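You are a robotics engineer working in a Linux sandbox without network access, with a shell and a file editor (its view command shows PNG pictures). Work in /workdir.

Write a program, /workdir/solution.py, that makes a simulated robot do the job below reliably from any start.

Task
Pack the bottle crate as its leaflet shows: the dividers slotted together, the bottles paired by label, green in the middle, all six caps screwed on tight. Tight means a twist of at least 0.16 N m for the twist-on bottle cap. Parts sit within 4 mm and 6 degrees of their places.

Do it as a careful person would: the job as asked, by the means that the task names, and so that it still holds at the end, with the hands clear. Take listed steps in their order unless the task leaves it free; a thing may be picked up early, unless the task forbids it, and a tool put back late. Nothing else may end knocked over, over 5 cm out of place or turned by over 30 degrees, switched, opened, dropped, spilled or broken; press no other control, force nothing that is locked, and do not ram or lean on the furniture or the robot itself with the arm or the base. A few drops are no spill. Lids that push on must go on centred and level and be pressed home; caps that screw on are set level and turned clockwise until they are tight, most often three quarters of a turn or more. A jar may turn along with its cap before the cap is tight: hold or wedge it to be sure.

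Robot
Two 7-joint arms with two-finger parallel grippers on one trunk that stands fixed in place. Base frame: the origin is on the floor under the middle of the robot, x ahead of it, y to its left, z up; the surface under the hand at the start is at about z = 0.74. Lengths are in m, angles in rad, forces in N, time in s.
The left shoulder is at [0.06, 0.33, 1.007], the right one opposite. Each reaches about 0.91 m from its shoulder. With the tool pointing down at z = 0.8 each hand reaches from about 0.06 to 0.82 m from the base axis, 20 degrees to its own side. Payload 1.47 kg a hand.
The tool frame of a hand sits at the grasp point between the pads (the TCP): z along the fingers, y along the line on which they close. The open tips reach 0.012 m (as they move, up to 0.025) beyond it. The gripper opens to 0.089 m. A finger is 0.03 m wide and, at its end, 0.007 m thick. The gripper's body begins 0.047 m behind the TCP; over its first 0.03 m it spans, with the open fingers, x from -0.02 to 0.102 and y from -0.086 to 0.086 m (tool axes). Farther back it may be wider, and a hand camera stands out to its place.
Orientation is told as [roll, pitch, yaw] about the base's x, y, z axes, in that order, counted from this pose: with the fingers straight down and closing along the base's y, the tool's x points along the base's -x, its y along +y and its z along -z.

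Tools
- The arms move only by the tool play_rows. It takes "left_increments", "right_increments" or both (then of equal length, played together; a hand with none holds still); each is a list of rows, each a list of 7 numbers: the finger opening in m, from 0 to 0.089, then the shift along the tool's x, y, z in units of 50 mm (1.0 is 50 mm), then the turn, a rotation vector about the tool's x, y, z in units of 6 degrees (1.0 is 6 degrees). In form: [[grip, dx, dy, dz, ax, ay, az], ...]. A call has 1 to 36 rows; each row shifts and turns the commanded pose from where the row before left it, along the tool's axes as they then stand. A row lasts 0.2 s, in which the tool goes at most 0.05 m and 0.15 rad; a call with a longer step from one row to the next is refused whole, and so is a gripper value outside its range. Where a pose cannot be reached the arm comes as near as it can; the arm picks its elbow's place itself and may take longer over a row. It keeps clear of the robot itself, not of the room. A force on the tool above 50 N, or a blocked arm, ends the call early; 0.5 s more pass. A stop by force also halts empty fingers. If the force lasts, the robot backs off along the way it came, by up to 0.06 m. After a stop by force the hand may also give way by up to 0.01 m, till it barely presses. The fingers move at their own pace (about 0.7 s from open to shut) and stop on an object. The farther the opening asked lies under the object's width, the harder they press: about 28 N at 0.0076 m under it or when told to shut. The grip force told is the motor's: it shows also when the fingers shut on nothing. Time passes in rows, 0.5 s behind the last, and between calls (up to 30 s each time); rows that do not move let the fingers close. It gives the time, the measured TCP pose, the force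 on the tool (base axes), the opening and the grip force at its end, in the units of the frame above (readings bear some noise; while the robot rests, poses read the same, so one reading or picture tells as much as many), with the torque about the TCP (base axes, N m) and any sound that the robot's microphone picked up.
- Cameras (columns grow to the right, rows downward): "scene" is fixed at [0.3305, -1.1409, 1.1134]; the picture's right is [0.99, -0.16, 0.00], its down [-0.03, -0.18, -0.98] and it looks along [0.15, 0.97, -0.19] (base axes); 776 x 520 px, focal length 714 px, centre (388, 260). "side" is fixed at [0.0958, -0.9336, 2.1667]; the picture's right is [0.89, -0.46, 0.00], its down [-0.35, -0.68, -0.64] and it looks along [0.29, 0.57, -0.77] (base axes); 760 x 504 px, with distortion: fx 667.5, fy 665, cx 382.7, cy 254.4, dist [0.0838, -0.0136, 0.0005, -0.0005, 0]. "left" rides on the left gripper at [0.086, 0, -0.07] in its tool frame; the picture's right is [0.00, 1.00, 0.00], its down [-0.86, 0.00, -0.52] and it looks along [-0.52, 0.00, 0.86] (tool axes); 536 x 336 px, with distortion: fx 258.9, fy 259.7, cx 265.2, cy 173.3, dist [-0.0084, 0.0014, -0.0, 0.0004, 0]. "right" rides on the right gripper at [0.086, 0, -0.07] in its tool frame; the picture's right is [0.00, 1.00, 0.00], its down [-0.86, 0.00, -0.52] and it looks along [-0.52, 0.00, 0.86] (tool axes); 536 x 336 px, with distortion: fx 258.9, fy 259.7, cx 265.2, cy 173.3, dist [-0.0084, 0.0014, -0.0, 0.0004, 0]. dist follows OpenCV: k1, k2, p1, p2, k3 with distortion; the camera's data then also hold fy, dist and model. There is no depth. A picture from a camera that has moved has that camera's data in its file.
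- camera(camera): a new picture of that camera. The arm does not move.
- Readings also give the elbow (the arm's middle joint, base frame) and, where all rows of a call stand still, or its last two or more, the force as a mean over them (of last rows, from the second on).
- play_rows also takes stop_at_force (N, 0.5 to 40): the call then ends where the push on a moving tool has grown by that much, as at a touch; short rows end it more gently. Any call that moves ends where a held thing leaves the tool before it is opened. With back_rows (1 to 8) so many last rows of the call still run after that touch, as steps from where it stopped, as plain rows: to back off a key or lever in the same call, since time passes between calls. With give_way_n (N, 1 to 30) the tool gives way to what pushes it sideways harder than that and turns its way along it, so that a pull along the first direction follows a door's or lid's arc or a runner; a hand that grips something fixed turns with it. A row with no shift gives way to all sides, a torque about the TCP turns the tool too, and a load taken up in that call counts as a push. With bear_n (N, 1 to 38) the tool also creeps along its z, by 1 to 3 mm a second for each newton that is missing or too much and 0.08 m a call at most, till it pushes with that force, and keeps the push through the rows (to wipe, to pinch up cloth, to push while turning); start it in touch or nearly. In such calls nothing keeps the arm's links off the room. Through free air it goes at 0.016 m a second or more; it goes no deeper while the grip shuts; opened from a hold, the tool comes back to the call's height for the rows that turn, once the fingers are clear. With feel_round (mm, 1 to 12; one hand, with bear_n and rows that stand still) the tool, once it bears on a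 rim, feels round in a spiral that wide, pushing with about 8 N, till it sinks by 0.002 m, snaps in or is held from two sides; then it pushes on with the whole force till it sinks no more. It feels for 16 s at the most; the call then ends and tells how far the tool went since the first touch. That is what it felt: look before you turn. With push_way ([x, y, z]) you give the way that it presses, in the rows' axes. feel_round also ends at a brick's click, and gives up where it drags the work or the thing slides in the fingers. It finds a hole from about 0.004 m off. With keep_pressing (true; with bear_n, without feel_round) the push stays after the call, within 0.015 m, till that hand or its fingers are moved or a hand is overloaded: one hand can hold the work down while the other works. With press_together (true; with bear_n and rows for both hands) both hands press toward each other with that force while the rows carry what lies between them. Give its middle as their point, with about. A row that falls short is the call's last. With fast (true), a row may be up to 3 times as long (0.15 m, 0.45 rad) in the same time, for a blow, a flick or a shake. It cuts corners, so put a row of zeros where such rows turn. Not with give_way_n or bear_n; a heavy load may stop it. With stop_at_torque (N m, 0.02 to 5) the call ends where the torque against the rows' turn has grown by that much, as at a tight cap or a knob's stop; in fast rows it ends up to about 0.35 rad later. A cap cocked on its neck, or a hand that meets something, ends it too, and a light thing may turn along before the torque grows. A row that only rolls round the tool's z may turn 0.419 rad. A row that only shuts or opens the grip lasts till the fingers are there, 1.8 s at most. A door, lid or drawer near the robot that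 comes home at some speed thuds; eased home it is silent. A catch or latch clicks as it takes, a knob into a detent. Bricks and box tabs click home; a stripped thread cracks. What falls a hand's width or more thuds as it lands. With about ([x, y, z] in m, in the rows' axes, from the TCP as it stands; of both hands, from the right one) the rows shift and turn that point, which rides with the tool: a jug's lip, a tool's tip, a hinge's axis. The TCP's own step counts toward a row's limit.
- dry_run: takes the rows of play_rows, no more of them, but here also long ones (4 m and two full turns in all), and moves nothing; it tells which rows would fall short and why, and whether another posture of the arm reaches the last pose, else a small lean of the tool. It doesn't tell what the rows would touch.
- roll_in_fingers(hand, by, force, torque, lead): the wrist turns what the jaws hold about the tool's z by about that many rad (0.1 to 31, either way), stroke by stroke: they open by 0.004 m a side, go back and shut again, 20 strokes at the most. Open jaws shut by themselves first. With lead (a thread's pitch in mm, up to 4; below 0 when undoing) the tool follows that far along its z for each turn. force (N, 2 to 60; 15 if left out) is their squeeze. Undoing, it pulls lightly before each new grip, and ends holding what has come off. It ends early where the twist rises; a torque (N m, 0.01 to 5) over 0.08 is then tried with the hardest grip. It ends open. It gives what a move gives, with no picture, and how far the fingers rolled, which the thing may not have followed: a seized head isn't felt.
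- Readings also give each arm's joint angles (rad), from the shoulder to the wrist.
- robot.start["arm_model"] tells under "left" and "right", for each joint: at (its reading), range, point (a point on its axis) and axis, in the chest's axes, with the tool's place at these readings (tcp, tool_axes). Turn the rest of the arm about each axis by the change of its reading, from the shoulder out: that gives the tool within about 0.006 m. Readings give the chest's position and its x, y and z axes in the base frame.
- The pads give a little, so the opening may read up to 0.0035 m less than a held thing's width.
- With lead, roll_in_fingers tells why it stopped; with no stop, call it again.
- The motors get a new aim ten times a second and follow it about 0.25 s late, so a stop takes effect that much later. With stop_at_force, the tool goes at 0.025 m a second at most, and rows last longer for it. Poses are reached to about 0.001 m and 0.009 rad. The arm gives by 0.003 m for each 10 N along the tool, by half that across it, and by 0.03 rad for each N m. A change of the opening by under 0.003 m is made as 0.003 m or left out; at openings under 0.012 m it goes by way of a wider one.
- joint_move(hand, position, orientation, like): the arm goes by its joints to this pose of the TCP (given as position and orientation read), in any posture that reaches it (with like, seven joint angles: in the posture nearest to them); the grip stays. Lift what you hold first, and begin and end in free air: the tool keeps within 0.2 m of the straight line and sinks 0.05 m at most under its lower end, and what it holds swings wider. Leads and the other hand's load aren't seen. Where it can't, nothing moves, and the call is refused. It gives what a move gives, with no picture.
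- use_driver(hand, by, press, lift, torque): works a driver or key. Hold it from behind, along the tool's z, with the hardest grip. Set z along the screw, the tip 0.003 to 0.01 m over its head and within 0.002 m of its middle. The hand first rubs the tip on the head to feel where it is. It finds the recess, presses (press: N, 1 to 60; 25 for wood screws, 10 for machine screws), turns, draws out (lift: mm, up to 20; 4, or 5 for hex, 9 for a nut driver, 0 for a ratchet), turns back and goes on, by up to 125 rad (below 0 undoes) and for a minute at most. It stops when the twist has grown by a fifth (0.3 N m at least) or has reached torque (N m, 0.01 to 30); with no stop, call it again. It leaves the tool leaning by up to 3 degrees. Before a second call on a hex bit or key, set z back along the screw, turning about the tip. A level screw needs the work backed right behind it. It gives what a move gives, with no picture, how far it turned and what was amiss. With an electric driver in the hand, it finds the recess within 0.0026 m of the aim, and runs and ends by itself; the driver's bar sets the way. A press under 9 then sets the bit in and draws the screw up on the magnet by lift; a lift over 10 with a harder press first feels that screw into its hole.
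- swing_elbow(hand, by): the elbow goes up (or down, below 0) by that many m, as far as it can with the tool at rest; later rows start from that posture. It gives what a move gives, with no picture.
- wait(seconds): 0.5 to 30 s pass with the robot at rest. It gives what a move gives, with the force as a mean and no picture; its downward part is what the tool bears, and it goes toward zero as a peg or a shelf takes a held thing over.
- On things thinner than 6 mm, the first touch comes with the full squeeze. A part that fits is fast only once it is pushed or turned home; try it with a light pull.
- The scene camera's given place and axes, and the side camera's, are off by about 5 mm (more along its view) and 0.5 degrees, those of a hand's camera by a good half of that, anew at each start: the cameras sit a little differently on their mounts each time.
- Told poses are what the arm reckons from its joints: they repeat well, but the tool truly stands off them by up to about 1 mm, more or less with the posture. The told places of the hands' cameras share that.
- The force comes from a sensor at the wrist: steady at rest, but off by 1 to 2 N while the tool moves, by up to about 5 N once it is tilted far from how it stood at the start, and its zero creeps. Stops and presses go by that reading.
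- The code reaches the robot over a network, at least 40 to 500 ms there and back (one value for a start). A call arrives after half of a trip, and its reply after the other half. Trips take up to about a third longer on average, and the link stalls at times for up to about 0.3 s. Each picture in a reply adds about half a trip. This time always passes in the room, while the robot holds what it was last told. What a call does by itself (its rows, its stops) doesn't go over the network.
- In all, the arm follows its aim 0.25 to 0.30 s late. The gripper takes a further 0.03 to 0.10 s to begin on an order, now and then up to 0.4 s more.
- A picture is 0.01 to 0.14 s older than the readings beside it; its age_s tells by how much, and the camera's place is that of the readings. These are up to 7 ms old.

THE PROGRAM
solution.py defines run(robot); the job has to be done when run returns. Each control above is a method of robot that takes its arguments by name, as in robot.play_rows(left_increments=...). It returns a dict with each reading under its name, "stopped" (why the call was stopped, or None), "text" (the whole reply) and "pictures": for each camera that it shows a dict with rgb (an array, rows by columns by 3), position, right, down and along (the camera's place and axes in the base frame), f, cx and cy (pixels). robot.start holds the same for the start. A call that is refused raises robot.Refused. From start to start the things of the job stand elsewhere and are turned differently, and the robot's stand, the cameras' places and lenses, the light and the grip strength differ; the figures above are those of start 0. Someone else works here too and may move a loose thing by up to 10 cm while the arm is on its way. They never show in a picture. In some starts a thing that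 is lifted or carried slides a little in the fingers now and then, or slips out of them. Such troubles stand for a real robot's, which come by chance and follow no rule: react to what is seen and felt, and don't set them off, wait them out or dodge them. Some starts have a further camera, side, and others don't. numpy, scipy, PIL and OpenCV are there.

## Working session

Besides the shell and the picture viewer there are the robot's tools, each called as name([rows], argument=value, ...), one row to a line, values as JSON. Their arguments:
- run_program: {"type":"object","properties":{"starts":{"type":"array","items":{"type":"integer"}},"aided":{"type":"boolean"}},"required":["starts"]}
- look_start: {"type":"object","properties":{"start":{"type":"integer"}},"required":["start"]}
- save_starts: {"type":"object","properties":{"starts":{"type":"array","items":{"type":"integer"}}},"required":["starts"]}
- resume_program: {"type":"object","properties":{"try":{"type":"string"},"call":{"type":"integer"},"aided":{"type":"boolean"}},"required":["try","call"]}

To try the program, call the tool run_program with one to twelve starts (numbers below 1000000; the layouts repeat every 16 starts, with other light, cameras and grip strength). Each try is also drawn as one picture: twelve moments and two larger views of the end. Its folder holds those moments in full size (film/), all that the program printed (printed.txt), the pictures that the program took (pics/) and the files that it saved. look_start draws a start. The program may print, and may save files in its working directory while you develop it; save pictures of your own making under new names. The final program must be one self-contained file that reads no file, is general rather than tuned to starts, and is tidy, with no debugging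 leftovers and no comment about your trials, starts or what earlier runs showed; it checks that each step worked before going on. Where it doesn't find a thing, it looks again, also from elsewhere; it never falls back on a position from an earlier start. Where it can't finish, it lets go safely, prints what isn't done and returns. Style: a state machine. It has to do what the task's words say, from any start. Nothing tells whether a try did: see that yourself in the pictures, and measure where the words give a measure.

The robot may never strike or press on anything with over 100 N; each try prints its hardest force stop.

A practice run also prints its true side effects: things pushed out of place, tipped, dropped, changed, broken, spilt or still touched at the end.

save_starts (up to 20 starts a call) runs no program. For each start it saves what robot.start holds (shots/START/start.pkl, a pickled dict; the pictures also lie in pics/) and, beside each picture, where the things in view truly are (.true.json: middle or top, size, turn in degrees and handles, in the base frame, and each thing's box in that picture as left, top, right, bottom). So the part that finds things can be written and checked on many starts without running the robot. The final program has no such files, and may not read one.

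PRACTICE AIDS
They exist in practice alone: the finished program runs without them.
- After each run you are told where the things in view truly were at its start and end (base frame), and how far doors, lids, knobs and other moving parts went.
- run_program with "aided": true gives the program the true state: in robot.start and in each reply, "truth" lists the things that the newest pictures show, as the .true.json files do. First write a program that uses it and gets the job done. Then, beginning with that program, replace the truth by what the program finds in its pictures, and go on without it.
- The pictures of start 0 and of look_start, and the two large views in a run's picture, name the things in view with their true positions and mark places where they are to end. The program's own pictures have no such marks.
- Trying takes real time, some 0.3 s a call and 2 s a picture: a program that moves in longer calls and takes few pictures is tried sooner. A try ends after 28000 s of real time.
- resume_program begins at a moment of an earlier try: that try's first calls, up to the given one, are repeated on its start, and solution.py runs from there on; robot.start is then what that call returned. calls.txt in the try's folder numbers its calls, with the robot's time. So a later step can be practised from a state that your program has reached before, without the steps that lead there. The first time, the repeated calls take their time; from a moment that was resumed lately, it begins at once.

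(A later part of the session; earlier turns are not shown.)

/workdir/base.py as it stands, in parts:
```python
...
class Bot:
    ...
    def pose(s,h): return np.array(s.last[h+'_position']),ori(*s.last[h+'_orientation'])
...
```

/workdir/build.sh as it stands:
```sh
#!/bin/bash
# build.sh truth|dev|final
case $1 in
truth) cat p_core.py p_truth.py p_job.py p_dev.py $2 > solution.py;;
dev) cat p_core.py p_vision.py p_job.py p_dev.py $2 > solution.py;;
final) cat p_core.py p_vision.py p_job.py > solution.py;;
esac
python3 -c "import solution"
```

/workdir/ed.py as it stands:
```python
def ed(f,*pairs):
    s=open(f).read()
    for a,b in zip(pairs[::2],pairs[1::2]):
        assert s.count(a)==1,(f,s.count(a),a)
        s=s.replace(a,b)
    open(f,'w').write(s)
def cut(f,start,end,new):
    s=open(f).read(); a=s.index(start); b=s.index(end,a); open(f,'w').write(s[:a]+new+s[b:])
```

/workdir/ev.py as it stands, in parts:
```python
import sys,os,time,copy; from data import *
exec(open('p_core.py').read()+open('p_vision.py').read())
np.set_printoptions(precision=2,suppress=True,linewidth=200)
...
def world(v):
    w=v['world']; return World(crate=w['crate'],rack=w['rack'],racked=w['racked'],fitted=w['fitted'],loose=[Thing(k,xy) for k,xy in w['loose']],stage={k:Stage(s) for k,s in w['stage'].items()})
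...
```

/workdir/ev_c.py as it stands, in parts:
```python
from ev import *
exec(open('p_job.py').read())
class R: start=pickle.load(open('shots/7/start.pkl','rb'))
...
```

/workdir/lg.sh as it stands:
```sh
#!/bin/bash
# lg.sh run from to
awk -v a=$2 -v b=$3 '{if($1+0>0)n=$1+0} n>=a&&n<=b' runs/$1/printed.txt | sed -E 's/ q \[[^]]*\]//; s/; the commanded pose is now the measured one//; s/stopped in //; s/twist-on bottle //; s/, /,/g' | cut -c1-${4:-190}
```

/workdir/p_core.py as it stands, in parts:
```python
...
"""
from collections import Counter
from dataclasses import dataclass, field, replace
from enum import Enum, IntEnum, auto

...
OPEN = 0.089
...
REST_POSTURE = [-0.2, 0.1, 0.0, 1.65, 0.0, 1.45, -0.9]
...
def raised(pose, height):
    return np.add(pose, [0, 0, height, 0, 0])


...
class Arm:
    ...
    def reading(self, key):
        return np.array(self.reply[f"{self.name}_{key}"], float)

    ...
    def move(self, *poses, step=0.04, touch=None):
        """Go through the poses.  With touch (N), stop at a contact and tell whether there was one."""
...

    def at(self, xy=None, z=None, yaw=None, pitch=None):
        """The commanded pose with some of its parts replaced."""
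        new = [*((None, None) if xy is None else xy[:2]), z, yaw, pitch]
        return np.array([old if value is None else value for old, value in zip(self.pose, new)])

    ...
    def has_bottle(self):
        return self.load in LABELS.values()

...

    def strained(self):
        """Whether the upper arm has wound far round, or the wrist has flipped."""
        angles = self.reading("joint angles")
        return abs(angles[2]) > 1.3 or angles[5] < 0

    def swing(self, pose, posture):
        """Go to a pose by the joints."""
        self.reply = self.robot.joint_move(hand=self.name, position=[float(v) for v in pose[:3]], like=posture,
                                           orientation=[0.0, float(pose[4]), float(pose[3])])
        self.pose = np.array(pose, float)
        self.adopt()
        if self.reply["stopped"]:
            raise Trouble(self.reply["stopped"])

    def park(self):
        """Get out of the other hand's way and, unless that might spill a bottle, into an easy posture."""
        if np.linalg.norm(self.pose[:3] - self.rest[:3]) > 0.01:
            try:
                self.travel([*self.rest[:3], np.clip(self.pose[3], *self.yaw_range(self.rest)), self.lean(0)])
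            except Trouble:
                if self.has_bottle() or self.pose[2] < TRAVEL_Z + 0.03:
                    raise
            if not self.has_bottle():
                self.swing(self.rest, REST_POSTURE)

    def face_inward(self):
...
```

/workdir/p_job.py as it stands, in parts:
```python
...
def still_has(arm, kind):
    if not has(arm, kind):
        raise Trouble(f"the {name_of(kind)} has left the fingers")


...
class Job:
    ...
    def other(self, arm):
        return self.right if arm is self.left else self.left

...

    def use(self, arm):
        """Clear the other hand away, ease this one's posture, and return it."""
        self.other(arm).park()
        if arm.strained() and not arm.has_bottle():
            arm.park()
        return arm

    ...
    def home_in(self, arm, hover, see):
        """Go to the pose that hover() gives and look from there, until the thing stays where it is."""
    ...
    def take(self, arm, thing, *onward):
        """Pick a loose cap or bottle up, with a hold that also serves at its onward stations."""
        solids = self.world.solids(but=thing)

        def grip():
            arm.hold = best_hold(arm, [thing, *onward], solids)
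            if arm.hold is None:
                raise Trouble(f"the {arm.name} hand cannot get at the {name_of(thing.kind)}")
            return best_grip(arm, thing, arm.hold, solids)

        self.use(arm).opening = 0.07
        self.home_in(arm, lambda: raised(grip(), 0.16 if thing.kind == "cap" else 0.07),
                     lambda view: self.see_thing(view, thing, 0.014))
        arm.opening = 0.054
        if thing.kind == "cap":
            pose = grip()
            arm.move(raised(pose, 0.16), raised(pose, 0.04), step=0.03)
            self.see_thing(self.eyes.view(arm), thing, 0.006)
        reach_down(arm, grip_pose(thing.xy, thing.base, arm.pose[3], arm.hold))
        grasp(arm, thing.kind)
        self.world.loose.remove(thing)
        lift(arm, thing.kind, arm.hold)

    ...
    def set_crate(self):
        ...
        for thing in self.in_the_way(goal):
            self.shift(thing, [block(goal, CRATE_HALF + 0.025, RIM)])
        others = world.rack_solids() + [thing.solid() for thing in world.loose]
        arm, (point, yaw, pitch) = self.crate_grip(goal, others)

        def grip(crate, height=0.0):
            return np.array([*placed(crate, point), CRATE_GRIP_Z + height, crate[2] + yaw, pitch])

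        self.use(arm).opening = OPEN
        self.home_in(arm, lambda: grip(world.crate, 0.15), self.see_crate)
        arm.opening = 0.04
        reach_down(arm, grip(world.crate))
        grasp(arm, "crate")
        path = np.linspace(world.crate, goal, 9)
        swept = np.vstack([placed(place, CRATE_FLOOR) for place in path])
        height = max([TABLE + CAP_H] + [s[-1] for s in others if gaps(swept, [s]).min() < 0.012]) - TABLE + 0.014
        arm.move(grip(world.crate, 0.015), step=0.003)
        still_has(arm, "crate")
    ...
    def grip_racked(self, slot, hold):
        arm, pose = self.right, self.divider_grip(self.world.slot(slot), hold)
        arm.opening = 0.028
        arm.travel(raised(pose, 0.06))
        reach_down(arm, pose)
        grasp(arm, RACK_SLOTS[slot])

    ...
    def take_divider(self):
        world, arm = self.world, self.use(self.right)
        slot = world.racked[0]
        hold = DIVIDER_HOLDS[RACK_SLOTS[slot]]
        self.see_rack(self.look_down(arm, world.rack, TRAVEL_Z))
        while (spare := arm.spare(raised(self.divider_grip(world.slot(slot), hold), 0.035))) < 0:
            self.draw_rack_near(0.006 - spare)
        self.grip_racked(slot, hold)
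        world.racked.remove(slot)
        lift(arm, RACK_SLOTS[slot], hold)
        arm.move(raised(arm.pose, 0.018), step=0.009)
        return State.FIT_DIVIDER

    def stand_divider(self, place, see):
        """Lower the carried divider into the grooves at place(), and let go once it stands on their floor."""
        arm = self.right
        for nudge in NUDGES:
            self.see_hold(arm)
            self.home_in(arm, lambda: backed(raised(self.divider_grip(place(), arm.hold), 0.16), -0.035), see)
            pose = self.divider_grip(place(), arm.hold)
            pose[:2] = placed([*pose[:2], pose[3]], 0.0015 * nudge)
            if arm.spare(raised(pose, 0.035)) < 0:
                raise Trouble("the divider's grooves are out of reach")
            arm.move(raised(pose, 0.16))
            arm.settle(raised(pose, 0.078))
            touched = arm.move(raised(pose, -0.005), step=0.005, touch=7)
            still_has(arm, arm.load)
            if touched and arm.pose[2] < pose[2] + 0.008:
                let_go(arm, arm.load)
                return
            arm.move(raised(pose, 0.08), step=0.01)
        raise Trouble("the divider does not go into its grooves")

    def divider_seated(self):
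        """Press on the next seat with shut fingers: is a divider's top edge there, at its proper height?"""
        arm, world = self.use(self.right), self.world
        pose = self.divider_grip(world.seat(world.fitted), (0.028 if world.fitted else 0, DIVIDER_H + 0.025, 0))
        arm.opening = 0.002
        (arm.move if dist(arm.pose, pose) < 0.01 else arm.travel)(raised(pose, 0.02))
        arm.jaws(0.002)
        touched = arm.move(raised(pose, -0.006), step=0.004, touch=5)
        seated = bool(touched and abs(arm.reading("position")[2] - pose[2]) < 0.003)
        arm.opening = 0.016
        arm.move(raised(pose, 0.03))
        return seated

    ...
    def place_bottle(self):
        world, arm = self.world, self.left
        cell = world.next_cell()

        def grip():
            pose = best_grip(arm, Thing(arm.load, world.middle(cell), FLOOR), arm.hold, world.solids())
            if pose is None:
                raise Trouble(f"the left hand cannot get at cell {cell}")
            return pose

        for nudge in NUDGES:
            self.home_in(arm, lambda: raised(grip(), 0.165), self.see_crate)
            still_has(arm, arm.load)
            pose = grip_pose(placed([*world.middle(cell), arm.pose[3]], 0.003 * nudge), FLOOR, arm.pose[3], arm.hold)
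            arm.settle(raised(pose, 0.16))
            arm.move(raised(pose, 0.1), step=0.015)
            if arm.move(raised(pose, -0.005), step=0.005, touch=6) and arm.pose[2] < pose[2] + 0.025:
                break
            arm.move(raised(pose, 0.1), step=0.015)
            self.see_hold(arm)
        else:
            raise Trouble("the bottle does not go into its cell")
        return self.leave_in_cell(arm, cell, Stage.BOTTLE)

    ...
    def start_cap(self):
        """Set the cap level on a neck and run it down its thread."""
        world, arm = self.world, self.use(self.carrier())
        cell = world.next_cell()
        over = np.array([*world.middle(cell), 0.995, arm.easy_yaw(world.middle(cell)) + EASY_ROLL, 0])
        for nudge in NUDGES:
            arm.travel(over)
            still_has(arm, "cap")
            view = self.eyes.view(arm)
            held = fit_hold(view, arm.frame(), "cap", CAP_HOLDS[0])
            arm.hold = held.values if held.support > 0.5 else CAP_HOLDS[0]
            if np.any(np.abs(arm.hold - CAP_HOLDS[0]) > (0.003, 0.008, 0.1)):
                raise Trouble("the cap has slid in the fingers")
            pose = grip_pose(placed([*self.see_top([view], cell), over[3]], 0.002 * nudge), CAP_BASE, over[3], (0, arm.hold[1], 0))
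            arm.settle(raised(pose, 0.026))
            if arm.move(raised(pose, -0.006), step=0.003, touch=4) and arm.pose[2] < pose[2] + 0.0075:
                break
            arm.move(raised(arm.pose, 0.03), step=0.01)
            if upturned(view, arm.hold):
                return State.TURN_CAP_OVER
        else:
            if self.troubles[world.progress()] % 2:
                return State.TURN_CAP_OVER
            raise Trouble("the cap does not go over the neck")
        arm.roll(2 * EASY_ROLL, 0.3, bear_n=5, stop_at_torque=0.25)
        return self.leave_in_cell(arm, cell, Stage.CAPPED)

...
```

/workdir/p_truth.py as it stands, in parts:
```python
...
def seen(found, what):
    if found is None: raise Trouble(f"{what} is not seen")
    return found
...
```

```bash
cd /workdir && awk '{if($1+0>0)n=$1+0} (n>=112&&n<=120)||(n>=359&&n<=376)' runs/019_start404/printed.txt | sed -E 's/ F \[[^]]*\] T \[[^]]*\]//; s/, /,/g' | cut -c1-200; echo; ./lg.sh 019_start556 112 147 170
```

```text
112 200 take_divider/grip_racked/reach_down/settle/move R [0.5635,-0.3294,0.8458] [0,0,-88] w 0.0278 0.0 q [2.1,-0.6,-1.9,2.0,-0.7,1.0,-1.1] 
113 202 grip_racked/reach_down/blocked/<genexpr>/move R [0.5632,-0.3295,0.811] [0,0,-88] w 0.0278 0.0 q [2.1,-0.7,-2.0,2.1,-0.8,0.9,-1.1] 
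114 203 take_divider/grip_racked/grasp/jaws R [0.5634,-0.3294,0.8112] [0,0,-88] w 0.003 24.7 q [2.1,-0.7,-2.0,2.0,-0.8,0.9,-1.1] 
115 205 take_divider/lift/move R [0.5635,-0.3293,0.8266] [0,0,-88] w 0.003 24.9 q [2.1,-0.7,-2.0,2.0,-0.8,1.0,-1.1] 
116 206 take_divider/move R [0.5631,-0.3295,0.8442] [0,0,-88] w 0.003 25.4 q [2.1,-0.6,-1.9,2.0,-0.7,1.0,-1.1] 
117 209 see_hold/use/park/travel/move R [0.5505,-0.4192,1.0795] [0,0,-88] w 0.003 25.0 q [1.7,-0.5,-1.6,1.6,-0.5,1.5,-1.4] 
FIT_DIVIDER: it found no way there; nothing moved
119 211 survey/look_down/travel/move L [0.4796,0.3568,1.0996] [0,31,-177] w 0.0888 0.1 q [-0.3,-0.6,0.2,2.4,0.2,0.8,-0.1] 
120 PIC left survey/look_down 
359 586 take/reach_down/blocked/<genexpr>/move R [0.4197,-0.3653,0.7663] [0,0,157] w 0.054 0.1 q [2.1,-0.1,-2.2,2.6,-0.3,0.4,0.5] 
360 588 take_cap/take/grasp/jaws R [0.4196,-0.3654,0.7664] [0,0,157] w 0.0396 28.1 q [2.1,-0.1,-2.2,2.6,-0.3,0.4,0.5] 
361 590 take_cap/take/lift/move R [0.4195,-0.3652,0.7817] [0,0,157] w 0.0396 27.7 q [2.0,-0.1,-2.1,2.6,-0.1,0.5,0.4] 
362 593 start_cap/use/park/travel/move R [0.5506,-0.4207,1.0783] [0,0,157] w 0.0396 28.1 q [2.0,-0.1,-2.2,1.6,-0.1,1.4,0.3] 
START_CAP: it found no way there; nothing moved
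364 596 survey/look_down/travel/move L [0.4802,0.3554,1.1008] [0,31,-176] w 0.0888 0.1 q [-0.4,-0.6,0.2,2.4,0.2,0.8,-0.2] 
365 PIC left survey/look_down 
366 599 survey/look_down/travel/move L [0.7293,0.3307,1.1014] [0,31,180] w 0.0888 0.1 q [-0.3,0.3,0.4,1.6,-0.2,0.8,0.1] 
367 PIC left survey/look_down 
368 602 survey/look_down/travel/move L [0.5555,0.1262,1.1007] [0,31,158] w 0.0888 0.0 q [-0.2,-0.2,0.6,2.1,0.2,0.7,-0.2] 
369 PIC left survey/look_down 
370 605 survey/use/park/travel/move L [0.5496,0.42,1.0802] [0,0,158] w 0.0888 0.0 q [-0.4,0.1,0.2,1.6,-0.0,1.4,-0.6] 
371 606 survey/use/park/swing L [0.5496,0.4201,1.0802] [0,0,135] w 0.0888 0.1 q [-0.4,0.1,0.3,1.6,-0.0,1.4,-1.0] 
372 609 survey/look_down/travel/move R [0.4624,-0.0598,1.099] [0,31,-146] w 0.0396 28.2 q [2.7,0.6,-2.3,2.2,0.7,0.9,-0.5] 
373 PIC right survey/look_down held? twist-on bottle cap [ 1.1 -0.  18.2] tilt 31
374 612 survey/use/park/travel/move R [0.5506,-0.4199,1.0783] [0,0,-146] w 0.0396 27.7 q [2.3,-0.1,-2.4,1.6,-0.1,1.4,-0.7] 
SURVEY: it found no way there; nothing moved
376 615 survey/look_down/travel/move L [0.48,0.3562,1.0997] [0,31,-176] w 0.0888 0.0 q [-0.5,-0.6,0.3,2.4,0.3,0.8,-0.2] 

112 187 fit_divider/stand_divider/move R [0.5524,0.0014,0.8086] [0,21,-180] F [0.6,0.1,0.7] T [-0.03,0.2,-0.04] w 0.0027 24.8 row 17 (right hand): TOUCH
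113 188 fit_divider/stand_divider/let_go/jaws R [0.5519,0.0003,0.8086] [0,21,-180] F [0.9,0.1,-0.4] T [-0.01,0.12,-0.04] w 0.016 0.1 
114 189 fit_divider/stand_divider/let_go/move R [0.5519,-0.0,0.8484] [0,21,-180] F [0.5,-0.3,-0.4] T [0.04,0.06,-0.02] w 0.016 0.1 
115 190 fit_divider/divider_seated/move R [0.5586,0.002,0.8547] [0,0,-179] F [0.8,0.2,-0.1] T [-0.04,0.12,-0.01] w 0.002 0.1 
116 191 fit_divider/divider_seated/jaws R [0.5599,0.0015,0.8545] [0,0,-179] F [0.6,0.1,-0.5] T [-0.02,0.09,-0.02] w 0.002 0.0 
117 193 fit_divider/divider_seated/move R [0.5603,0.0017,0.8329] [0,0,-179] F [0.6,0.2,1.3] T [-0.04,0.18,-0.02] w 0.002 0.1 row 7 (right hand): TOUCH
118 195 fit_divider/divider_seated/move R [0.5601,0.0015,0.8649] [0,0,-179] F [0.7,0.3,-0.5] T [-0.04,0.12,-0.02] w 0.016 0.1 
119 198 take_divider/look_down/travel/move R [0.6451,-0.3122,0.9481] [0,31,-178] F [1.0,-0.3,0.0] T [0.04,0.14,-0.02] w 0.0887 0.0 
120 PIC right take_divider/look_down 
   FIT rack [ 0.7136 -0.3115  0.2218] sup 0.90 doubt 0.16 short divider err [-1.4  0.5]
121 202 take_divider/grip_racked/travel/move R [0.7086,-0.2832,0.8708] [0,0,103] F [0.7,0.1,0.0] T [-0.02,0.12,-0.02] w 0.0275 0.0 
122 203 take_divider/grip_racked/reach_down/settle/move R [0.7082,-0.283,0.8444] [0,0,103] F [0.9,0.1,0.0] T [-0.02,0.14,-0.02] w 0.0275 0.0 
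123 204 take_divider/grip_racked/reach_down/settle/move R [0.7076,-0.284,0.8461] [0,0,102] F [1.2,0.1,0.1] T [-0.02,0.19,-0.01] w 0.0275 0.2 
124 206 grip_racked/reach_down/blocked/<genexpr>/move R [0.7078,-0.2839,0.8113] [0,0,103] F [0.9,0.1,-0.1] T [-0.02,0.14,-0.02] w 0.0275 0.2 
125 206 take_divider/grip_racked/grasp/jaws R [0.7077,-0.2842,0.8121] [0,0,103] F [1.0,0.1,-0.1] T [-0.02,0.13,-0.02] w 0.0027 25.1 
126 208 take_divider/lift/move R [0.7075,-0.2841,0.8266] [0,0,103] F [0.5,0.1,-0.6] T [-0.01,0.08,-0.02] w 0.0027 25.0 
127 210 take_divider/move R [0.7072,-0.284,0.8446] [0,0,103] F [0.8,0.0,-0.2] T [0.0,0.12,-0.01] w 0.0027 24.7 
128 213 fit_divider/stand_divider/see_hold/travel/move R [0.4933,0.0003,0.9992] [0,0,180] F [0.8,-0.2,-0.1] T [0.01,0.13,-0.02] w 0.0027 24.3 
129 216 fit_divider/stand_divider/see_hold/move L [0.5202,0.1707,1.0163] [-1,77,89] F [0.0,-0.9,2.6] T [0.39,0.01,-0.04] w 0.0887 0.1 
130 PIC left fit_divider/stand_divider/see_hold 
131 219 stand_divider/see_hold/park/travel/move L [0.549,0.4212,1.0799] [0,0,90] F [0.1,-0.3,0.3] T [0.04,0.0,0.0] w 0.0887 0.0 
132 221 fit_divider/stand_divider/see_hold/park/swing L [0.55,0.4195,1.0801] [0,0,135] F [0.5,0.0,0.6] T [-0.02,0.08,0.0] w 0.0887 0.1 
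   FIT short divider in the fingers [ 0.0281  0.0631 -0.0105] sup 0.73 doubt 0.25 
133 224 fit_divider/stand_divider/home_in/travel/move R [0.5923,0.0086,0.9713] [0,-1,-90] F [0.9,0.3,-0.3] T [-0.04,0.13,-0.02] w 0.0027 25.0 
134 PIC right fit_divider/stand_divider/home_in held? short divider [26.8  0.8 33. ] tilt 1
   FIT crate [0.5597 0.0019 0.0108] sup 0.94 doubt 0.11 long divider err [-1.3  0.9]
135 225 fit_divider/stand_divider/move R [0.5923,-0.0254,0.9709] [0,-1,-90] F [0.7,0.0,-0.2] T [-0.01,0.11,-0.02] w 0.0027 24.4 
136 227 fit_divider/stand_divider/settle/move R [0.5921,-0.0254,0.8879] [0,-1,-90] F [1.0,0.3,-0.3] T [-0.05,0.15,-0.02] w 0.0027 24.7 
137 228 fit_divider/stand_divider/settle/move R [0.5919,-0.0254,0.8893] [0,-1,-89] F [0.8,0.6,0.0] T [-0.09,0.12,-0.02] w 0.0027 24.7 
138 232 fit_divider/stand_divider/move R [0.5922,-0.0248,0.8123] [0,0,-89] F [0.5,0.3,0.0] T [-0.04,0.09,-0.02] w 0.0027 24.3 row 17 (right hand): TOUCH
139 233 fit_divider/stand_divider/let_go/jaws R [0.5921,-0.0248,0.8123] [0,0,-89] F [0.6,0.3,-0.1] T [-0.04,0.09,-0.02] w 0.016 0.1 
140 234 fit_divider/stand_divider/let_go/move R [0.591,-0.0251,0.8522] [0,-1,-89] F [0.4,0.3,-0.6] T [-0.06,0.1,-0.02] w 0.016 0.1 
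141 236 fit_divider/divider_seated/move R [0.5911,-0.0259,0.8546] [0,0,-90] F [0.8,0.4,-0.3] T [-0.07,0.12,-0.02] w 0.002 0.1 
142 236 fit_divider/divider_seated/jaws R [0.5911,-0.0258,0.8547] [0,0,-90] F [0.8,0.5,-0.3] T [-0.08,0.13,-0.01] w 0.002 0.1 
143 238 fit_divider/divider_seated/move R [0.5923,-0.0256,0.8322] [0,0,-90] F [0.6,-0.4,4.2] T [-0.05,0.11,-0.03] w 0.0017 0.1 
144 240 fit_divider/divider_seated/move R [0.5911,-0.0258,0.865] [0,0,-90] F [0.8,0.6,-0.1] T [-0.1,0.13,-0.03] w 0.0156 0.2 
FIT_DIVIDER: the divider is not felt in its grooves
145 243 recover/clear_hands/park/travel/move R [0.5498,-0.4196,1.0798] [0,0,-90] F [0.8,0.4,-0.4] T [-0.06,0.12,-0.02] w 0.0156 0.1 
146 245 recover/clear_hands/park/swing R [0.5498,-0.4201,1.0799] [0,0,-135] F [0.6,0.4,-0.4] T [-0.06,0.09,-0.02] w 0.0156 0.0 
147 249 recover/divider_seated/travel/move R [0.5909,-0.025,0.857] [0,0,-89] F [0.7,0.6,-0.1] T [-0.09,0.11,-0.02] w 0.0017 0.1 
```

```bash
cd /workdir && cat > st.py <<'E'
import re,glob,collections,numpy as np
C=collections.defaultdict(collections.Counter); sw=[]
for f in sorted(glob.glob('runs/01[789]_*/printed.txt')):
    L=open(f).read().split('\n'); prev={}
    for i,l in enumerate(L):
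        m=re.match(r'(\d+) \d+ (\S+) ([LR]) (\[.*?\]) (\[.*?\]) F.* w (\S+) (\S+) q (\[.*?\]) ?(.*)',l)
        if m:
            r=re.search(r'row (\d+).*TOUCH',m[9])
            if r: C[m[2]][int(r[1])]+=1
            if m[2].endswith('swing') and m[3] in prev and abs(eval(prev[m[3]][8])[2])>1.3: sw.append(('ok ',f[5:-12],m[1],m[3],prev[m[3]][5],prev[m[3]][7],prev[m[3]][8]))
            prev[m[3]]=last=m
        if 'no way there' in l: sw.append(('REF',f[5:-12],last[1],last[3],last[5],last[7],last[8]))
for k,v in C.items(): print(k,sorted(v.items()))
print(len(sw)); seen=set()
for s in sw:
    k=(s[0],s[3],float(s[5])>5,tuple(np.round(np.array(eval(s[6]))[[0,1,2]]*1.5)))
    if k not in seen: seen.add(k); print(*s)
E
python3 st.py | sed 's/, /,/g' | cut -c1-170
```

```text
fit_divider/stand_divider/move [(4,1),(5,3),(6,2),(9,1),(17,92)]
fit_divider/divider_seated/move [(7,91)]
place_bottle/move [(9,2),(10,2),(19,3),(20,3),(21,172),(22,2)]
start_cap/move [(7,4),(8,6),(9,3),(10,64),(11,96)]
inspect/centre/move [(3,8)]
recover/divider_seated/move [(7,12)]
tighten_cap/reach_down/move [(7,1)]
set_crate/shift/stand/move [(36,11)]
take_cap/shift/stand/move [(36,2)]
finish/put_down/stand/move [(36,2)]
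set_crate/move [(5,2),(7,7)]
take_cap/take/reach_down/move [(7,2)]
put_down/stand/move [(36,1)]
shift/stand/blocked/<genexpr>/move [(2,23),(3,2),(36,25)]
decide/blocked/<genexpr>/move [(2,1),(23,1)]
take/reach_down/blocked/<genexpr>/move [(3,6),(6,6)]
put_down/stand/blocked/<genexpr>/move [(1,1),(2,1),(36,2)]
set_crate/reach_down/blocked/<genexpr>/move [(3,2)]
62
ok  017_start113 359 R [0,0,124] 0.0 [1.8,-0.2,-1.9,1.6,-0.2,1.4,0.9]
ok  017_start12 458 R [0,0,100] 0.1 [1.0,0.2,-1.4,1.6,0.2,1.5,1.1]
ok  017_start166 20 R [0,0,156] 0.0 [-1.4,0.5,1.6,1.6,-0.5,1.6,0.6]
ok  017_start185 46 L [0,0,28] 0.0 [-1.4,0.4,1.5,1.6,-0.4,1.5,-2.5]
ok  017_start185 444 L [0,0,54] 0.1 [2.1,-0.1,-2.2,1.6,-0.1,1.4,-2.3]
ok  017_start202 30 R [0,0,130] 0.2 [-1.4,0.7,1.7,1.6,-0.7,1.7,1.2]
ok  017_start7 389 R [0,0,-28] 0.1 [1.1,0.5,-1.6,1.6,0.5,1.6,3.1]
REF 017_start7 461 R [0,0,-28] 27.9 [-2.5,-0.1,2.2,1.6,0.1,1.4,-2.9]
ok  017_start7 482 R [0,0,-172] 0.0 [-2.4,-0.1,2.1,1.6,0.1,1.4,-0.4]
ok  018_start255 559 R [0,0,56] 0.2 [-2.1,-0.3,1.7,1.6,0.3,1.5,1.8]
ok  018_start308 44 L [0,0,29] 0.1 [-1.4,0.7,1.7,1.6,-0.7,1.7,-2.3]
REF 018_start308 119 R [0,0,-89] 24.5 [1.9,-0.1,-2.0,1.6,-0.1,1.4,-1.7]
ok  018_start308 132 R [0,0,-146] 24.9 [1.1,0.3,-1.4,1.6,0.2,1.5,-1.0]
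ok  018_start318 46 L [0,0,29] 0.0 [-2.4,-0.1,2.2,1.6,0.1,1.4,-2.9]
ok  018_start320 30 R [0,0,127] 0.1 [-1.4,0.3,1.5,1.6,-0.3,1.5,1.0]
ok  018_start320 588 R [0,0,-38] 23.2 [-1.4,0.6,1.7,1.6,-0.6,1.6,-2.2]
REF 019_start404 117 R [0,0,-88] 25.0 [1.7,-0.5,-1.6,1.6,-0.5,1.5,-1.4]
REF 019_start404 374 R [0,0,-146] 27.7 [2.3,-0.1,-2.4,1.6,-0.1,1.4,-0.7]
ok  019_start414 46 L [0,0,29] 0.1 [-2.3,-0.1,2.1,1.6,0.1,1.4,-2.9]
```

```bash
cd /workdir && grep -h "divider_seated/move.*TOUCH" runs/01[789]_*/printed.txt | sed -E 's/.* R \[[^,]*, [^,]*, ([0-9.]*)\].*/\1/' | sort -n | awk '{a[NR]=$1} END{print NR,a[1],a[int(NR*.1)],a[int(NR/2)],a[int(NR*.9)],a[NR]}'
grep -h " start_cap/move.*TOUCH" runs/01[789]_*/printed.txt | sed -E 's/.* [RL] \[[^,]*, [^,]*, ([0-9.]{5})[0-9]*\].*/\1/' | sort -n | uniq -c | tr '\n' ';' | sed 's/  */ /g' | cut -c1-400; echo
python3 - <<'E'
from ed import *
ed('p_core.py',
'''    def at(self, xy=None''',
'''    def land(self, pose, force, step=0.005):
        """Creep down to a pose and slowly on; return how far from its height the hand is stopped, if at all."""
        touched = self.move(*(raised(pose, -depth) for depth in np.linspace(0, 0.01, 6)), step=step, touch=force)
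        return abs(self.pose[2] - pose[2]) if touched else np.inf

    def at(self, xy=None''',
'''like=posture,
                                           orientation=[0.0, float(pose[4]), float(pose[3])])''',
'''
                                           orientation=[0.0, float(pose[4]), float(pose[3])],
                                           like=[float(v) for v in posture])''',
'''            if not self.has_bottle():
                self.swing(self.rest, REST_POSTURE)
''',
'''            if not self.has_bottle():
                self.unwind()
''',
'''    def park(self):''',
'''    def unwind(self):
        """Swing into the rest posture, as far as the robot allows; with a load it allows only short swings."""
        angles = self.reading("joint angles")
        stages = 1 + int(abs(angles[2]) / 0.8) if self.load else 1
        with suppress(self.robot.Refused):
            for posture in np.linspace(angles, REST_POSTURE, stages + 1)[1:]:
                self.swing(self.rest, posture)

    def park(self):''',
'''from collections import Counter
''','''from collections import Counter
from contextlib import suppress
''')
s=open('p_core.py').read().replace('pose[:3]], \n','pose[:3]],\n'); open('p_core.py','w').write(s)
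ed('p_job.py',
'''            touched = arm.move(raised(pose, -0.005), step=0.005, touch=7)
            still_has(arm, arm.load)
            if touched and arm.pose[2] < pose[2] + 0.008:
''','''            off = arm.land(pose, 7)
            still_has(arm, arm.load)
            if off < 0.008:
''',
'''DIVIDER_H + 0.025, 0))''','''DIVIDER_H + 0.0235, 0))''',
'''        touched = arm.move(raised(pose, -0.006), step=0.004, touch=5)
        seated = bool(touched and abs(arm.reading("position")[2] - pose[2]) < 0.003)
''','''        seated = bool(arm.land(pose, 5, step=0.004) < 0.0035)
''',
'''            if arm.move(raised(pose, -0.005), step=0.005, touch=6) and arm.pose[2] < pose[2] + 0.025:''',
'''            if arm.land(pose, 6) < 0.025:''',
'''            if arm.move(raised(pose, -0.006), step=0.003, touch=4) and arm.pose[2] < pose[2] + 0.0075:''',
'''            if arm.land(pose, 4, step=0.003) < 0.0075:''',
'''        self.grip_racked(slot, hold)
        world.racked.remove(slot)
''','''        world.racked.remove(slot)
        self.grip_racked(slot, hold)
''')
E
cat mkprep.py; ./lg.sh 019_start514 364 368; ./lg.sh 019_start556 148 151
```

```text
103 0.8329 0.8336 0.8342 0.8346 0.8351
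 1 0.903; 2 0.906; 1 0.907; 2 0.908; 3 0.909; 5 0.910; 58 0.911; 79 0.912; 6 0.913; 3 0.914; 1 0.915; 1 0.917; 1 0.921; 8 0.922; 1 0.923; 1 377 621 start_cap/move R [0.5446, -0.0102, 0.91] [0, 0, -1] F [-0.7, -0.4, 1.1] T [-0.04, -0.05, -0.01] w 0.0395 27.2 q [2.8, -1.0, -1.7, 1.6, -1.0, 1.4, -2.0] stopped in row 11 (right hand): TOUCH;

# mkprep.py run call : writes prep.py restoring the job's knowledge at that call
import sys,pickle,numpy as np
L=pickle.load(open(f'runs/{sys.argv[1]}/views.pkl','rb')); v=[v for v in L if v['n']<=int(sys.argv[2])][-1]; w=v['world']
w0=[x['world'] for x in L if x['world']['crate'] is not None][0]
pts=[list(map(float,p[:2])) for p in [w0['crate'],w0['rack']]+[xy for k,xy in w0['loose']]]
open('prep.py','w').write(f'''
def PREP(j):
    w=j.world; w.crate=np.array({w['crate'].tolist()}); w.rack=np.array({w['rack'].tolist()}); w.racked={w['racked']}; w.fitted={int(w['fitted'])}
    w.stage={{k:Stage(s) for k,s in {w['stage']}.items()}}; w.loose=[Thing(k,np.array(xy)) for k,xy in {[(k,xy.tolist()) for k,xy in w['loose']]}]
    w.extent=cv2.convexHull(np.float32({pts}))[:,0]
    j.eyes.mounts={{k:np.array(m) for k,m in { {k:m.tolist() for k,m in v['mounts'].items()} }.items()}}
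    for a,(k,h) in zip(j.arms,{[(k,None if h is None else list(map(float,h))) for k,h in v['loads'].values()]}):
        a.load,a.hold=k,(None if h is None else np.array(h)); a.pose[3]=a.bearing(a.pose)+a.side*np.pi; a.adopt(); a.opening=0 if k else float(a.reading("grip_width"))
    j.start=lambda: State.{sys.argv[3] if len(sys.argv)>3 else 'RECOVER'}
    {sys.argv[4] if len(sys.argv)>4 else ''}
''')
364 623 take_cap/take/grasp/jaws R [0.4885,-0.1439,0.7677] [0,0,117] F [0.1,-0.2,0.2] T [0.02,0.02,0.0] w 0.0396 28.3 
365 625 take_cap/take/lift/move R [0.4885,-0.1439,0.782] [0,0,117] F [0.0,-0.1,-0.1] T [0.01,0.01,0.0] w 0.0396 28.0 
366 631 start_cap/travel/move R [0.6249,0.0264,0.9948] [0,0,-50] F [-0.2,0.0,-0.2] T [-0.02,-0.02,0.0] w 0.0396 28.0 
367 PIC right start_cap held? cap [-2.3  0.7 19.8] tilt 0
START_CAP: the cap has slid in the fingers
368 635 recover/clear_hands/park/travel/move R [0.5485,-0.4214,1.0787] [0,0,-50] F [-0.4,0.4,0.1] T [-0.06,-0.07,-0.01] w 0.0396 28.0 
148 250 recover/divider_seated/jaws R [0.5908,-0.0249,0.8574] [0,0,-89] F [0.7,0.4,0.1] T [-0.06,0.11,-0.01] w 0.0017 0.1 
149 252 recover/divider_seated/move R [0.5913,-0.0246,0.8329] [0,0,-89] F [0.8,0.1,1.7] T [-0.1,0.13,-0.02] w 0.0017 0.0 
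150 253 recover/divider_seated/move R [0.5912,-0.0246,0.8673] [0,0,-89] F [0.8,0.4,-0.2] T [-0.06,0.14,-0.01] w 0.0156 0.1 
151 256 survey/use/park/travel/move R [0.5498,-0.4192,1.0806] [0,1,-89] F [0.9,0.7,-0.3] T [-0.09,0.14,-0.02] w 0.0156 0.0 
```

```bash
cd /workdir && sed -i 's/DIVIDER_H + 0.0235, 0))/DIVIDER_H + 0.024, 0))/' p_job.py && grep -c "def land\|def unwind" p_core.py && python3 mkprep.py 019_start404 361 START_CAP "a=j.right; a.load='cap'; a.hold=CAP_HOLDS[0]; a.opening=0; w.loose.remove(min(w.loose,key=lambda t:dist(t.xy,a.pose))); j.tighten_cap=lambda: State.GIVE_UP" && ./build.sh dev prep.py
```

```text
2
```

resume_program(try="019_start404", call=361, aided=true)

```text
start 404: the program ran to its end; ended at 702 s after 67 calls; force stops 0; side effects: none; picture: runs/020_start404/film.png
truly, at the start (base frame, m): bottle crate middle [0.537, 0.0, 0.777], turned -96.0 degrees; long divider middle [0.645, -0.298, 0.779], turned -88.0 degrees; short divider middle [0.561, -0.301, 0.779], turned -88.0 degrees; short divider middle [0.603, -0.299, 0.779], turned -88.0 degrees; ripe mango bottle middle [0.627, 0.187, 0.814], turned -64.0 degrees; ripe mango bottle middle [0.432, 0.377, 0.814], turned 8.0 degrees; green mango bottle middle [0.367, 0.13, 0.814], turned -2.0 degrees; green mango bottle middle [0.741, 0.326, 0.814], turned 8.0 degrees; mango milk bottle middle [0.545, 0.287, 0.814], turned -176.0 degrees; mango milk bottle middle [0.465, 0.164, 0.814], turned -155.0 degrees; twist-on bottle cap middle [0.361, -0.024, 0.748], turned 110.0 degrees; twist-on bottle cap middle [0.376, -0.249, 0.748], turned -18.0 degrees; twist-on bottle cap middle [0.355, -0.361, 0.748], turned -68.0 degrees; twist-on bottle cap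 middle [0.563, -0.177, 0.748], turned 1.0 degrees; twist-on bottle cap middle [0.487, -0.245, 0.748], turned -21.0 degrees; twist-on bottle cap middle [0.42, -0.365, 0.748], turned -172.0 degrees
truly, at the end (base frame, m): bottle crate middle [0.536, -0.001, 0.777], turned -180.0 degrees; long divider middle [0.535, -0.001, 0.779], turned 180.0 degrees; short divider middle [0.505, 0.0, 0.779], turned -90.0 degrees; short divider middle [0.566, 0.0, 0.779], turned -90.0 degrees; ripe mango bottle middle [0.599, 0.03, 0.822], turned -99.0 degrees; ripe mango bottle middle [0.597, -0.035, 0.822], turned 1.0 degrees; green mango bottle middle [0.535, -0.033, 0.822], turned 63.0 degrees; green mango bottle middle [0.534, 0.032, 0.822], turned 9.0 degrees; mango milk bottle middle [0.47, 0.031, 0.822], turned 150.0 degrees; mango milk bottle middle [0.471, -0.031, 0.822], turned 164.0 degrees; twist-on bottle cap middle [0.674, -0.061, 0.748], turned -61.0 degrees; twist-on bottle cap middle [0.376, -0.249, 0.748], turned -18.0 degrees; twist-on bottle cap middle [0.355, -0.361, 0.748], turned -68.0 degrees; twist-on bottle cap middle [0.471, -0.031, 0.892], turned -57.0 degrees; twist-on bottle cap middle [0.575, -0.01, 0.851], turned -129.0 degrees; twist-on bottle cap middle [0.47, 0.031, 0.892], turned -141.0 degrees
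                                                                                                                                                                                                                                                                                                                                                                                                                                                                                                                                                                                                                                                                                                                                                                                                                                                                                                                                                                                                                                                                                                                                                                                                                                                                                                                                                                                                                                                                                                                                                                                                                                                                                                                                                                                                                                                                                                                                                                                                                                                                                                                                                                                                                                                                                                                                                                                                                                                                                                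                                             troubles {13: 1} calls 67 pics 15 clock 702.0 real 154
```

```bash
cd /workdir && grep -vE "PIC|FIT" runs/020_start404/printed.txt | grep -E " R \[|^[A-Z_]+:" | sed -E 's/ F \[[^]]*\] T \[[^]]*\]//; s/, /,/g' | cut -c1-170 | head -44
```

```text
1 592 start_cap/use/park/travel/move R [0.5495,-0.4203,1.0806] [0,0,157] w 0.0396 28.0 q [2.1,-0.1,-2.2,1.6,-0.1,1.4,0.3] 
2 594 start_cap/use/park/unwind/swing R [0.55,-0.4202,1.0801] [0,0,-135] w 0.0396 27.2 q [1.8,-0.3,-1.8,1.6,-0.2,1.5,-0.8] 
4 597 start_cap/travel/move R [0.4722,-0.0321,0.9926] [0,0,-47] w 0.0396 27.4 q [1.7,0.2,-1.1,1.8,0.2,1.2,-1.9] 
START_CAP: the cap has slid in the fingers
6 600 recover/clear_hands/park/travel/move R [0.5502,-0.4196,1.0793] [0,0,-47] w 0.0396 27.6 q [1.7,-0.4,-1.6,1.6,-0.4,1.5,-2.2] 
16 614 survey/look_down/travel/move R [0.4615,-0.0585,1.0979] [0,31,-146] w 0.0396 27.5 q [1.0,-0.4,-0.3,2.2,-0.2,0.7,0.2] 
18 616 survey/look_down/travel/move R [0.6733,-0.1402,1.0988] [0,31,-163] w 0.0396 26.8 q [0.8,0.2,-0.6,1.7,0.2,0.8,-0.1] 
20 618 survey/look_down/travel/move R [0.4903,-0.2867,1.0972] [0,31,-174] w 0.0396 27.7 q [0.7,-0.6,-0.5,2.4,-0.4,0.8,0.3] 
22 622 put_down/stand/travel/move R [0.4779,-0.2855,0.9456] [0,0,-177] w 0.0396 28.1 q [0.8,-0.2,-0.7,2.3,-0.1,1.0,0.2] 
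23 630 put_down/stand/blocked/<genexpr>/move R [0.478,-0.2862,0.7766] [0,0,-177] w 0.0392 27.5 q [0.7,0.2,-0.6,2.4,0.3,0.5,-0.1] stopped in row 36 (right hand): TOUCH
24 631 put_down/stand/blocked/<genexpr>/move R [0.4778,-0.2862,0.7766] [0,0,-177] w 0.0392 27.6 q [0.7,0.2,-0.6,2.4,0.3,0.5,-0.1] stopped in row 2 (right hand): TOUCH
25 632 put_down/stand/let_go/jaws R [0.4778,-0.2862,0.7766] [0,0,-177] w 0.0533 0.0 q [0.7,0.2,-0.6,2.4,0.3,0.5,-0.1] 
26 634 put_down/stand/let_go/move R [0.4774,-0.2859,0.816] [0,0,-177] w 0.0533 0.1 q [0.8,0.1,-0.6,2.4,0.1,0.6,-0.0] 
27 636 take_cap/take/home_in/travel/move R [0.5685,-0.1757,0.9262] [0,0,180] w 0.0703 0.2 q [0.8,0.3,-0.5,1.9,0.2,1.1,0.2] 
29 640 take_cap/take/move R [0.5691,-0.1755,0.8068] [0,0,180] w 0.0544 0.0 q [0.7,0.5,-0.5,2.0,0.3,0.8,0.1] 
31 640 take_cap/take/reach_down/settle/move R [0.5683,-0.1765,0.8007] [0,0,180] w 0.0544 0.1 q [0.7,0.5,-0.5,2.0,0.3,0.8,0.1] 
32 642 take/reach_down/blocked/<genexpr>/move R [0.5684,-0.1766,0.7658] [0,0,180] w 0.0544 0.1 q [0.7,0.6,-0.4,2.0,0.4,0.7,0.1] 
33 644 take_cap/take/grasp/jaws R [0.5683,-0.1767,0.7657] [0,0,180] w 0.04 27.6 q [0.7,0.6,-0.4,2.0,0.4,0.7,0.1] 
34 646 take_cap/take/lift/move R [0.5682,-0.1766,0.7817] [0,0,180] w 0.04 27.7 q [0.7,0.5,-0.4,2.0,0.3,0.7,0.1] 
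35 651 start_cap/travel/move R [0.4733,-0.0319,0.9951] [0,0,-47] w 0.04 28.2 q [0.8,0.1,-0.2,1.8,0.0,1.2,-1.7] 
37 653 start_cap/settle/move R [0.4707,-0.0306,0.9354] [0,0,-47] w 0.04 27.4 q [0.8,0.2,-0.2,1.9,0.0,1.0,-1.7] 
38 654 start_cap/settle/move R [0.4702,-0.0297,0.9351] [0,0,-46] w 0.04 28.2 q [0.8,0.2,-0.2,1.9,0.0,1.0,-1.7] 
39 654 start_cap/settle/move R [0.4701,-0.0316,0.9366] [0,0,-47] w 0.04 27.9 q [0.8,0.2,-0.2,1.9,0.0,1.0,-1.7] 
40 657 start_cap/land/move R [0.4698,-0.0308,0.9113] [0,0,-47] w 0.04 28.0 q [0.9,0.2,-0.3,2.0,0.1,1.0,-1.7] stopped in row 11 (right hand): TOUCH
41 660 start_cap/roll R [0.471,-0.0305,0.9091] [0,0,118] w 0.0396 28.3 q [1.1,0.2,-0.5,2.0,0.1,1.0,1.6] 
42 662 start_cap/leave_in_cell/let_go/jaws R [0.471,-0.0306,0.9091] [0,0,118] w 0.0529 0.0 q [1.1,0.2,-0.5,2.0,0.1,1.0,1.6] 
43 663 start_cap/leave_in_cell/let_go/move R [0.4702,-0.0315,0.9463] [0,0,118] w 0.0529 0.0 q [1.1,0.2,-0.5,1.9,0.1,1.1,1.6] 
44 664 start_cap/leave_in_cell/move R [0.4705,-0.0311,1.0012] [0,0,118] w 0.0888 0.1 q [1.1,0.1,-0.5,1.8,0.1,1.2,1.7] 
46 667 take_cap/take/home_in/travel/move R [0.4775,-0.2865,0.9241] [0,0,121] w 0.0696 0.1 q [0.9,-0.2,-0.8,2.3,-0.1,1.0,1.2] 
48 670 take_cap/take/move R [0.479,-0.2886,0.804] [0,0,121] w 0.0536 0.1 q [0.8,0.2,-0.7,2.4,0.2,0.6,1.0] 
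50 670 take_cap/take/reach_down/settle/move R [0.4788,-0.2877,0.7986] [0,0,121] w 0.0536 0.0 q [0.8,0.2,-0.7,2.4,0.2,0.6,1.0] 
51 672 take_cap/take/reach_down/settle/move R [0.4786,-0.2863,0.8003] [0,0,121] w 0.0536 0.0 q [0.8,0.2,-0.7,2.4,0.2,0.6,1.0] 
52 674 take/reach_down/blocked/<genexpr>/move R [0.4791,-0.2862,0.7665] [0,0,121] w 0.0536 0.1 q [0.8,0.3,-0.6,2.4,0.3,0.5,0.9] 
53 675 take_cap/take/grasp/jaws R [0.479,-0.2861,0.7665] [0,0,121] w 0.0396 27.9 q [0.8,0.3,-0.6,2.4,0.3,0.5,0.9] 
54 676 take_cap/take/lift/move R [0.4789,-0.2862,0.7811] [0,0,121] w 0.0396 27.9 q [0.8,0.2,-0.7,2.4,0.3,0.6,0.9] 
55 683 start_cap/travel/move R [0.4726,0.0324,0.9943] [0,0,-41] w 0.0396 27.8 q [1.1,0.3,-0.5,1.6,0.1,1.3,-1.8] 
57 685 start_cap/settle/move R [0.4695,0.0329,0.9362] [0,0,-41] w 0.0396 27.9 q [1.2,0.3,-0.5,1.8,0.2,1.1,-1.8] 
58 686 start_cap/settle/move R [0.469,0.0331,0.937] [0,0,-42] w 0.0396 28.0 q [1.2,0.3,-0.5,1.8,0.2,1.1,-1.8] 
59 687 start_cap/settle/move R [0.469,0.0313,0.9369] [0,0,-42] w 0.0396 27.3 q [1.2,0.3,-0.5,1.8,0.2,1.1,-1.8] 
60 690 start_cap/land/move R [0.4692,0.0325,0.9119] [0,0,-42] w 0.0396 28.1 q [1.2,0.3,-0.5,1.8,0.2,1.0,-1.8] stopped in row 12 (right hand): TOUCH
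61 692 start_cap/roll R [0.4704,0.0312,0.9099] [0,0,124] w 0.0396 27.8 q [1.5,0.5,-0.9,1.8,0.4,1.1,1.4] 
62 694 start_cap/leave_in_cell/let_go/jaws R [0.4704,0.031,0.9098] [0,0,123] w 0.0529 0.0 q [1.5,0.5,-0.9,1.8,0.4,1.1,1.4] 
63 695 start_cap/leave_in_cell/let_go/move R [0.4694,0.0315,0.9476] [0,0,124] w 0.0529 0.0 q [1.5,0.4,-0.9,1.7,0.4,1.2,1.5] 
64 696 start_cap/leave_in_cell/move R [0.4691,0.0318,1.0026] [0,0,124] w 0.0888 0.2 q [1.5,0.4,-0.9,1.6,0.3,1.3,1.5] 
```

```bash
cd /workdir && python3 - <<'E'
from ed import *
cut('p_core.py','    def unwind(self):','    def park(self):','')
ed('p_core.py',
'''                self.unwind()
''','''                with suppress(self.robot.Refused):
                    self.swing(self.rest, REST_POSTURE)
''',
'''"""Get out of the other hand's way and, unless that might spill a bottle, into an easy posture."""''',
'''"""Get out of the other hand's way and, if the load allows that swing, into an easy posture."""''',
'''    def strained(self):
        """Whether the upper arm has wound far round, or the wrist has flipped."""
        angles = self.reading("joint angles")
        return abs(angles[2]) > 1.3 or''',
'''    def strained(self, winding=1.3):
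        """Whether the upper arm has wound farther round than that, or the wrist has flipped."""
        angles = self.reading("joint angles")
        return abs(angles[2]) > winding or''',
'''orientation=[0.0, float(pose[4]), float(pose[3])],
                                           like=[float(v) for v in posture])''','''orientation=[0.0, float(pose[4]), float(pose[3])], like=posture)''')
ed('p_job.py',
'''    def use(self, arm):
        """Clear the other hand away, ease this one's posture, and return it."""
        self.other(arm).park()
        if arm.strained() and not arm.has_bottle():''',
'''    def use(self, arm, to_carry=False):
        """Clear the other hand away, ease this one's posture (more readily before it takes a load), and return it."""
        self.other(arm).park()
        if arm.strained(0.5 if to_carry else 1.3) and not arm.has_bottle():''',
'''        self.use(arm).opening = 0.07''','''        self.use(arm, to_carry=True).opening = 0.07''',
'''        self.use(arm).opening = OPEN
        self.home_in(arm, lambda: grip(world.crate''','''        self.use(arm, to_carry=True).opening = OPEN
        self.home_in(arm, lambda: grip(world.crate''',
'''        world, arm = self.world, self.use(self.right)
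        slot = world.racked[0]''','''        world, arm = self.world, self.use(self.right, to_carry=True)
        slot = world.racked[0]''')
E
./build.sh dev; cat > fin.py <<'E'
# final errors from the last views' truth (aided) ; and counts of centring
import sys,re,numpy as np; from data import *
for d in sys.argv[1:]:
    t=open(d+'/printed.txt').read()
    tw=re.findall(r'at (\S+) N m',t); print(d[9:],'centre',len(re.findall('centre/grasp',t)),'twists',' '.join(tw),'strokes',len(re.findall('tighten_cap/grasp',t))-6,'see_hold',len(re.findall('PIC \w+ place_bottle/see_hold',t)),'caplooks',len(re.findall('PIC \w+ start_cap ',t)),'leant',t.count('leant'),
      'Fmax',max(np.linalg.norm(eval(x)) for x in re.findall(r' F (\[.*?\])',t)).round(1))
E
python3 fin.py runs/019_* 2>/dev/null; Q=1 python3 rep.py runs/019_* 2>&1 | tail -16 | cut -c1-200
```

```text
start400 centre 2 twists 0.29 0.35 0.38 0.41 0.29 0.34 strokes 6 see_hold 0 caplooks 6 leant 0 Fmax 5.8
start404 centre 0 twists  strokes -6 see_hold 0 caplooks 4 leant 0 Fmax 5.3
start414 centre 1 twists 0.26 0.27 0.38 0.38 0.26 0.26 strokes 6 see_hold 0 caplooks 6 leant 0 Fmax 5.5
start421 centre 1 twists 0.27 0.28 0.28 0.29 0.38 0.26 strokes 6 see_hold 0 caplooks 6 leant 0 Fmax 5.4
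start439 centre 1 twists 0.28 0.32 0.32 0.34 0.26 0.37 strokes 6 see_hold 1 caplooks 6 leant 0 Fmax 5.5
start456 centre 0 twists 0.29 0.27 0.35 0.31 0.32 0.26 strokes 6 see_hold 0 caplooks 6 leant 0 Fmax 5.4
start470 centre 0 twists 0.28 0.26 0.28 0.28 0.37 0.28 strokes 6 see_hold 1 caplooks 6 leant 0 Fmax 6.1
start495 centre 1 twists 0.32 0.34 0.29 0.41 0.30 0.27 strokes 6 see_hold 0 caplooks 6 leant 0 Fmax 6.7
start497 centre 0 twists 0.32 0.31 0.35 0.35 0.26 0.33 strokes 6 see_hold 0 caplooks 6 leant 0 Fmax 6.4
start514 centre 0 twists 0.39 0.26 0.27 0.26 0.26 0.31 strokes 6 see_hold 0 caplooks 7 leant 0 Fmax 5.2
start531 centre 1 twists 0.43 0.33 0.29 0.28 0.28 0.33 strokes 6 see_hold 0 caplooks 6 leant 0 Fmax 6.2
start556 centre 0 twists  strokes -6 see_hold 0 caplooks 0 leant 0 Fmax 4.5
019_start400 |  | see_hold 3 place 6 start_cap 12 centre 2
019_start404 | 117 FIT_DIVIDER: it found no way there; nothing moved | 362 START_CAP: it found no way there; nothing moved | 374 SURVEY: it found no way there; nothing moved | 386 SURVEY: it found no 
019_start414 | 73 SET_CRATE: the fingers met something on their way down | see_hold 6 place 6 start_cap 12 centre 1
019_start421 |  | see_hold 3 place 6 start_cap 12 centre 1
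019_start439 | 280 ow 4 (left hand): the held thing left the tool; the commanded pose is now the measured one | see_hold 4 place 7 start_cap 12 centre 1
019_start456 |  | see_hold 3 place 6 start_cap 12 centre 0
019_start470 | 282 TAKE_CAP: the fingers closed to 0.0000 m, which is no cap | see_hold 4 place 7 start_cap 12 centre 0
019_start495 |  | see_hold 3 place 6 start_cap 12 centre 1
019_start497 | 247 TAKE_CAP: the cap is not seen | see_hold 3 place 6 start_cap 12 centre 0
019_start514 | 130 w 6 (right hand): the held thing left the tool; the commanded pose is now the measured one | 215 ow 3 (left hand): the held thing left the tool; the commanded pose is now the measur
019_start531 |  | see_hold 3 place 6 start_cap 12 centre 1
019_start556 | 144 FIT_DIVIDER: the divider is not felt in its grooves | 175 TAKE_DIVIDER: the fingers closed to 0.0000 m, which is no short divider | 198 TAKE_DIVIDER: the fingers closed to 0.0000 m,
```

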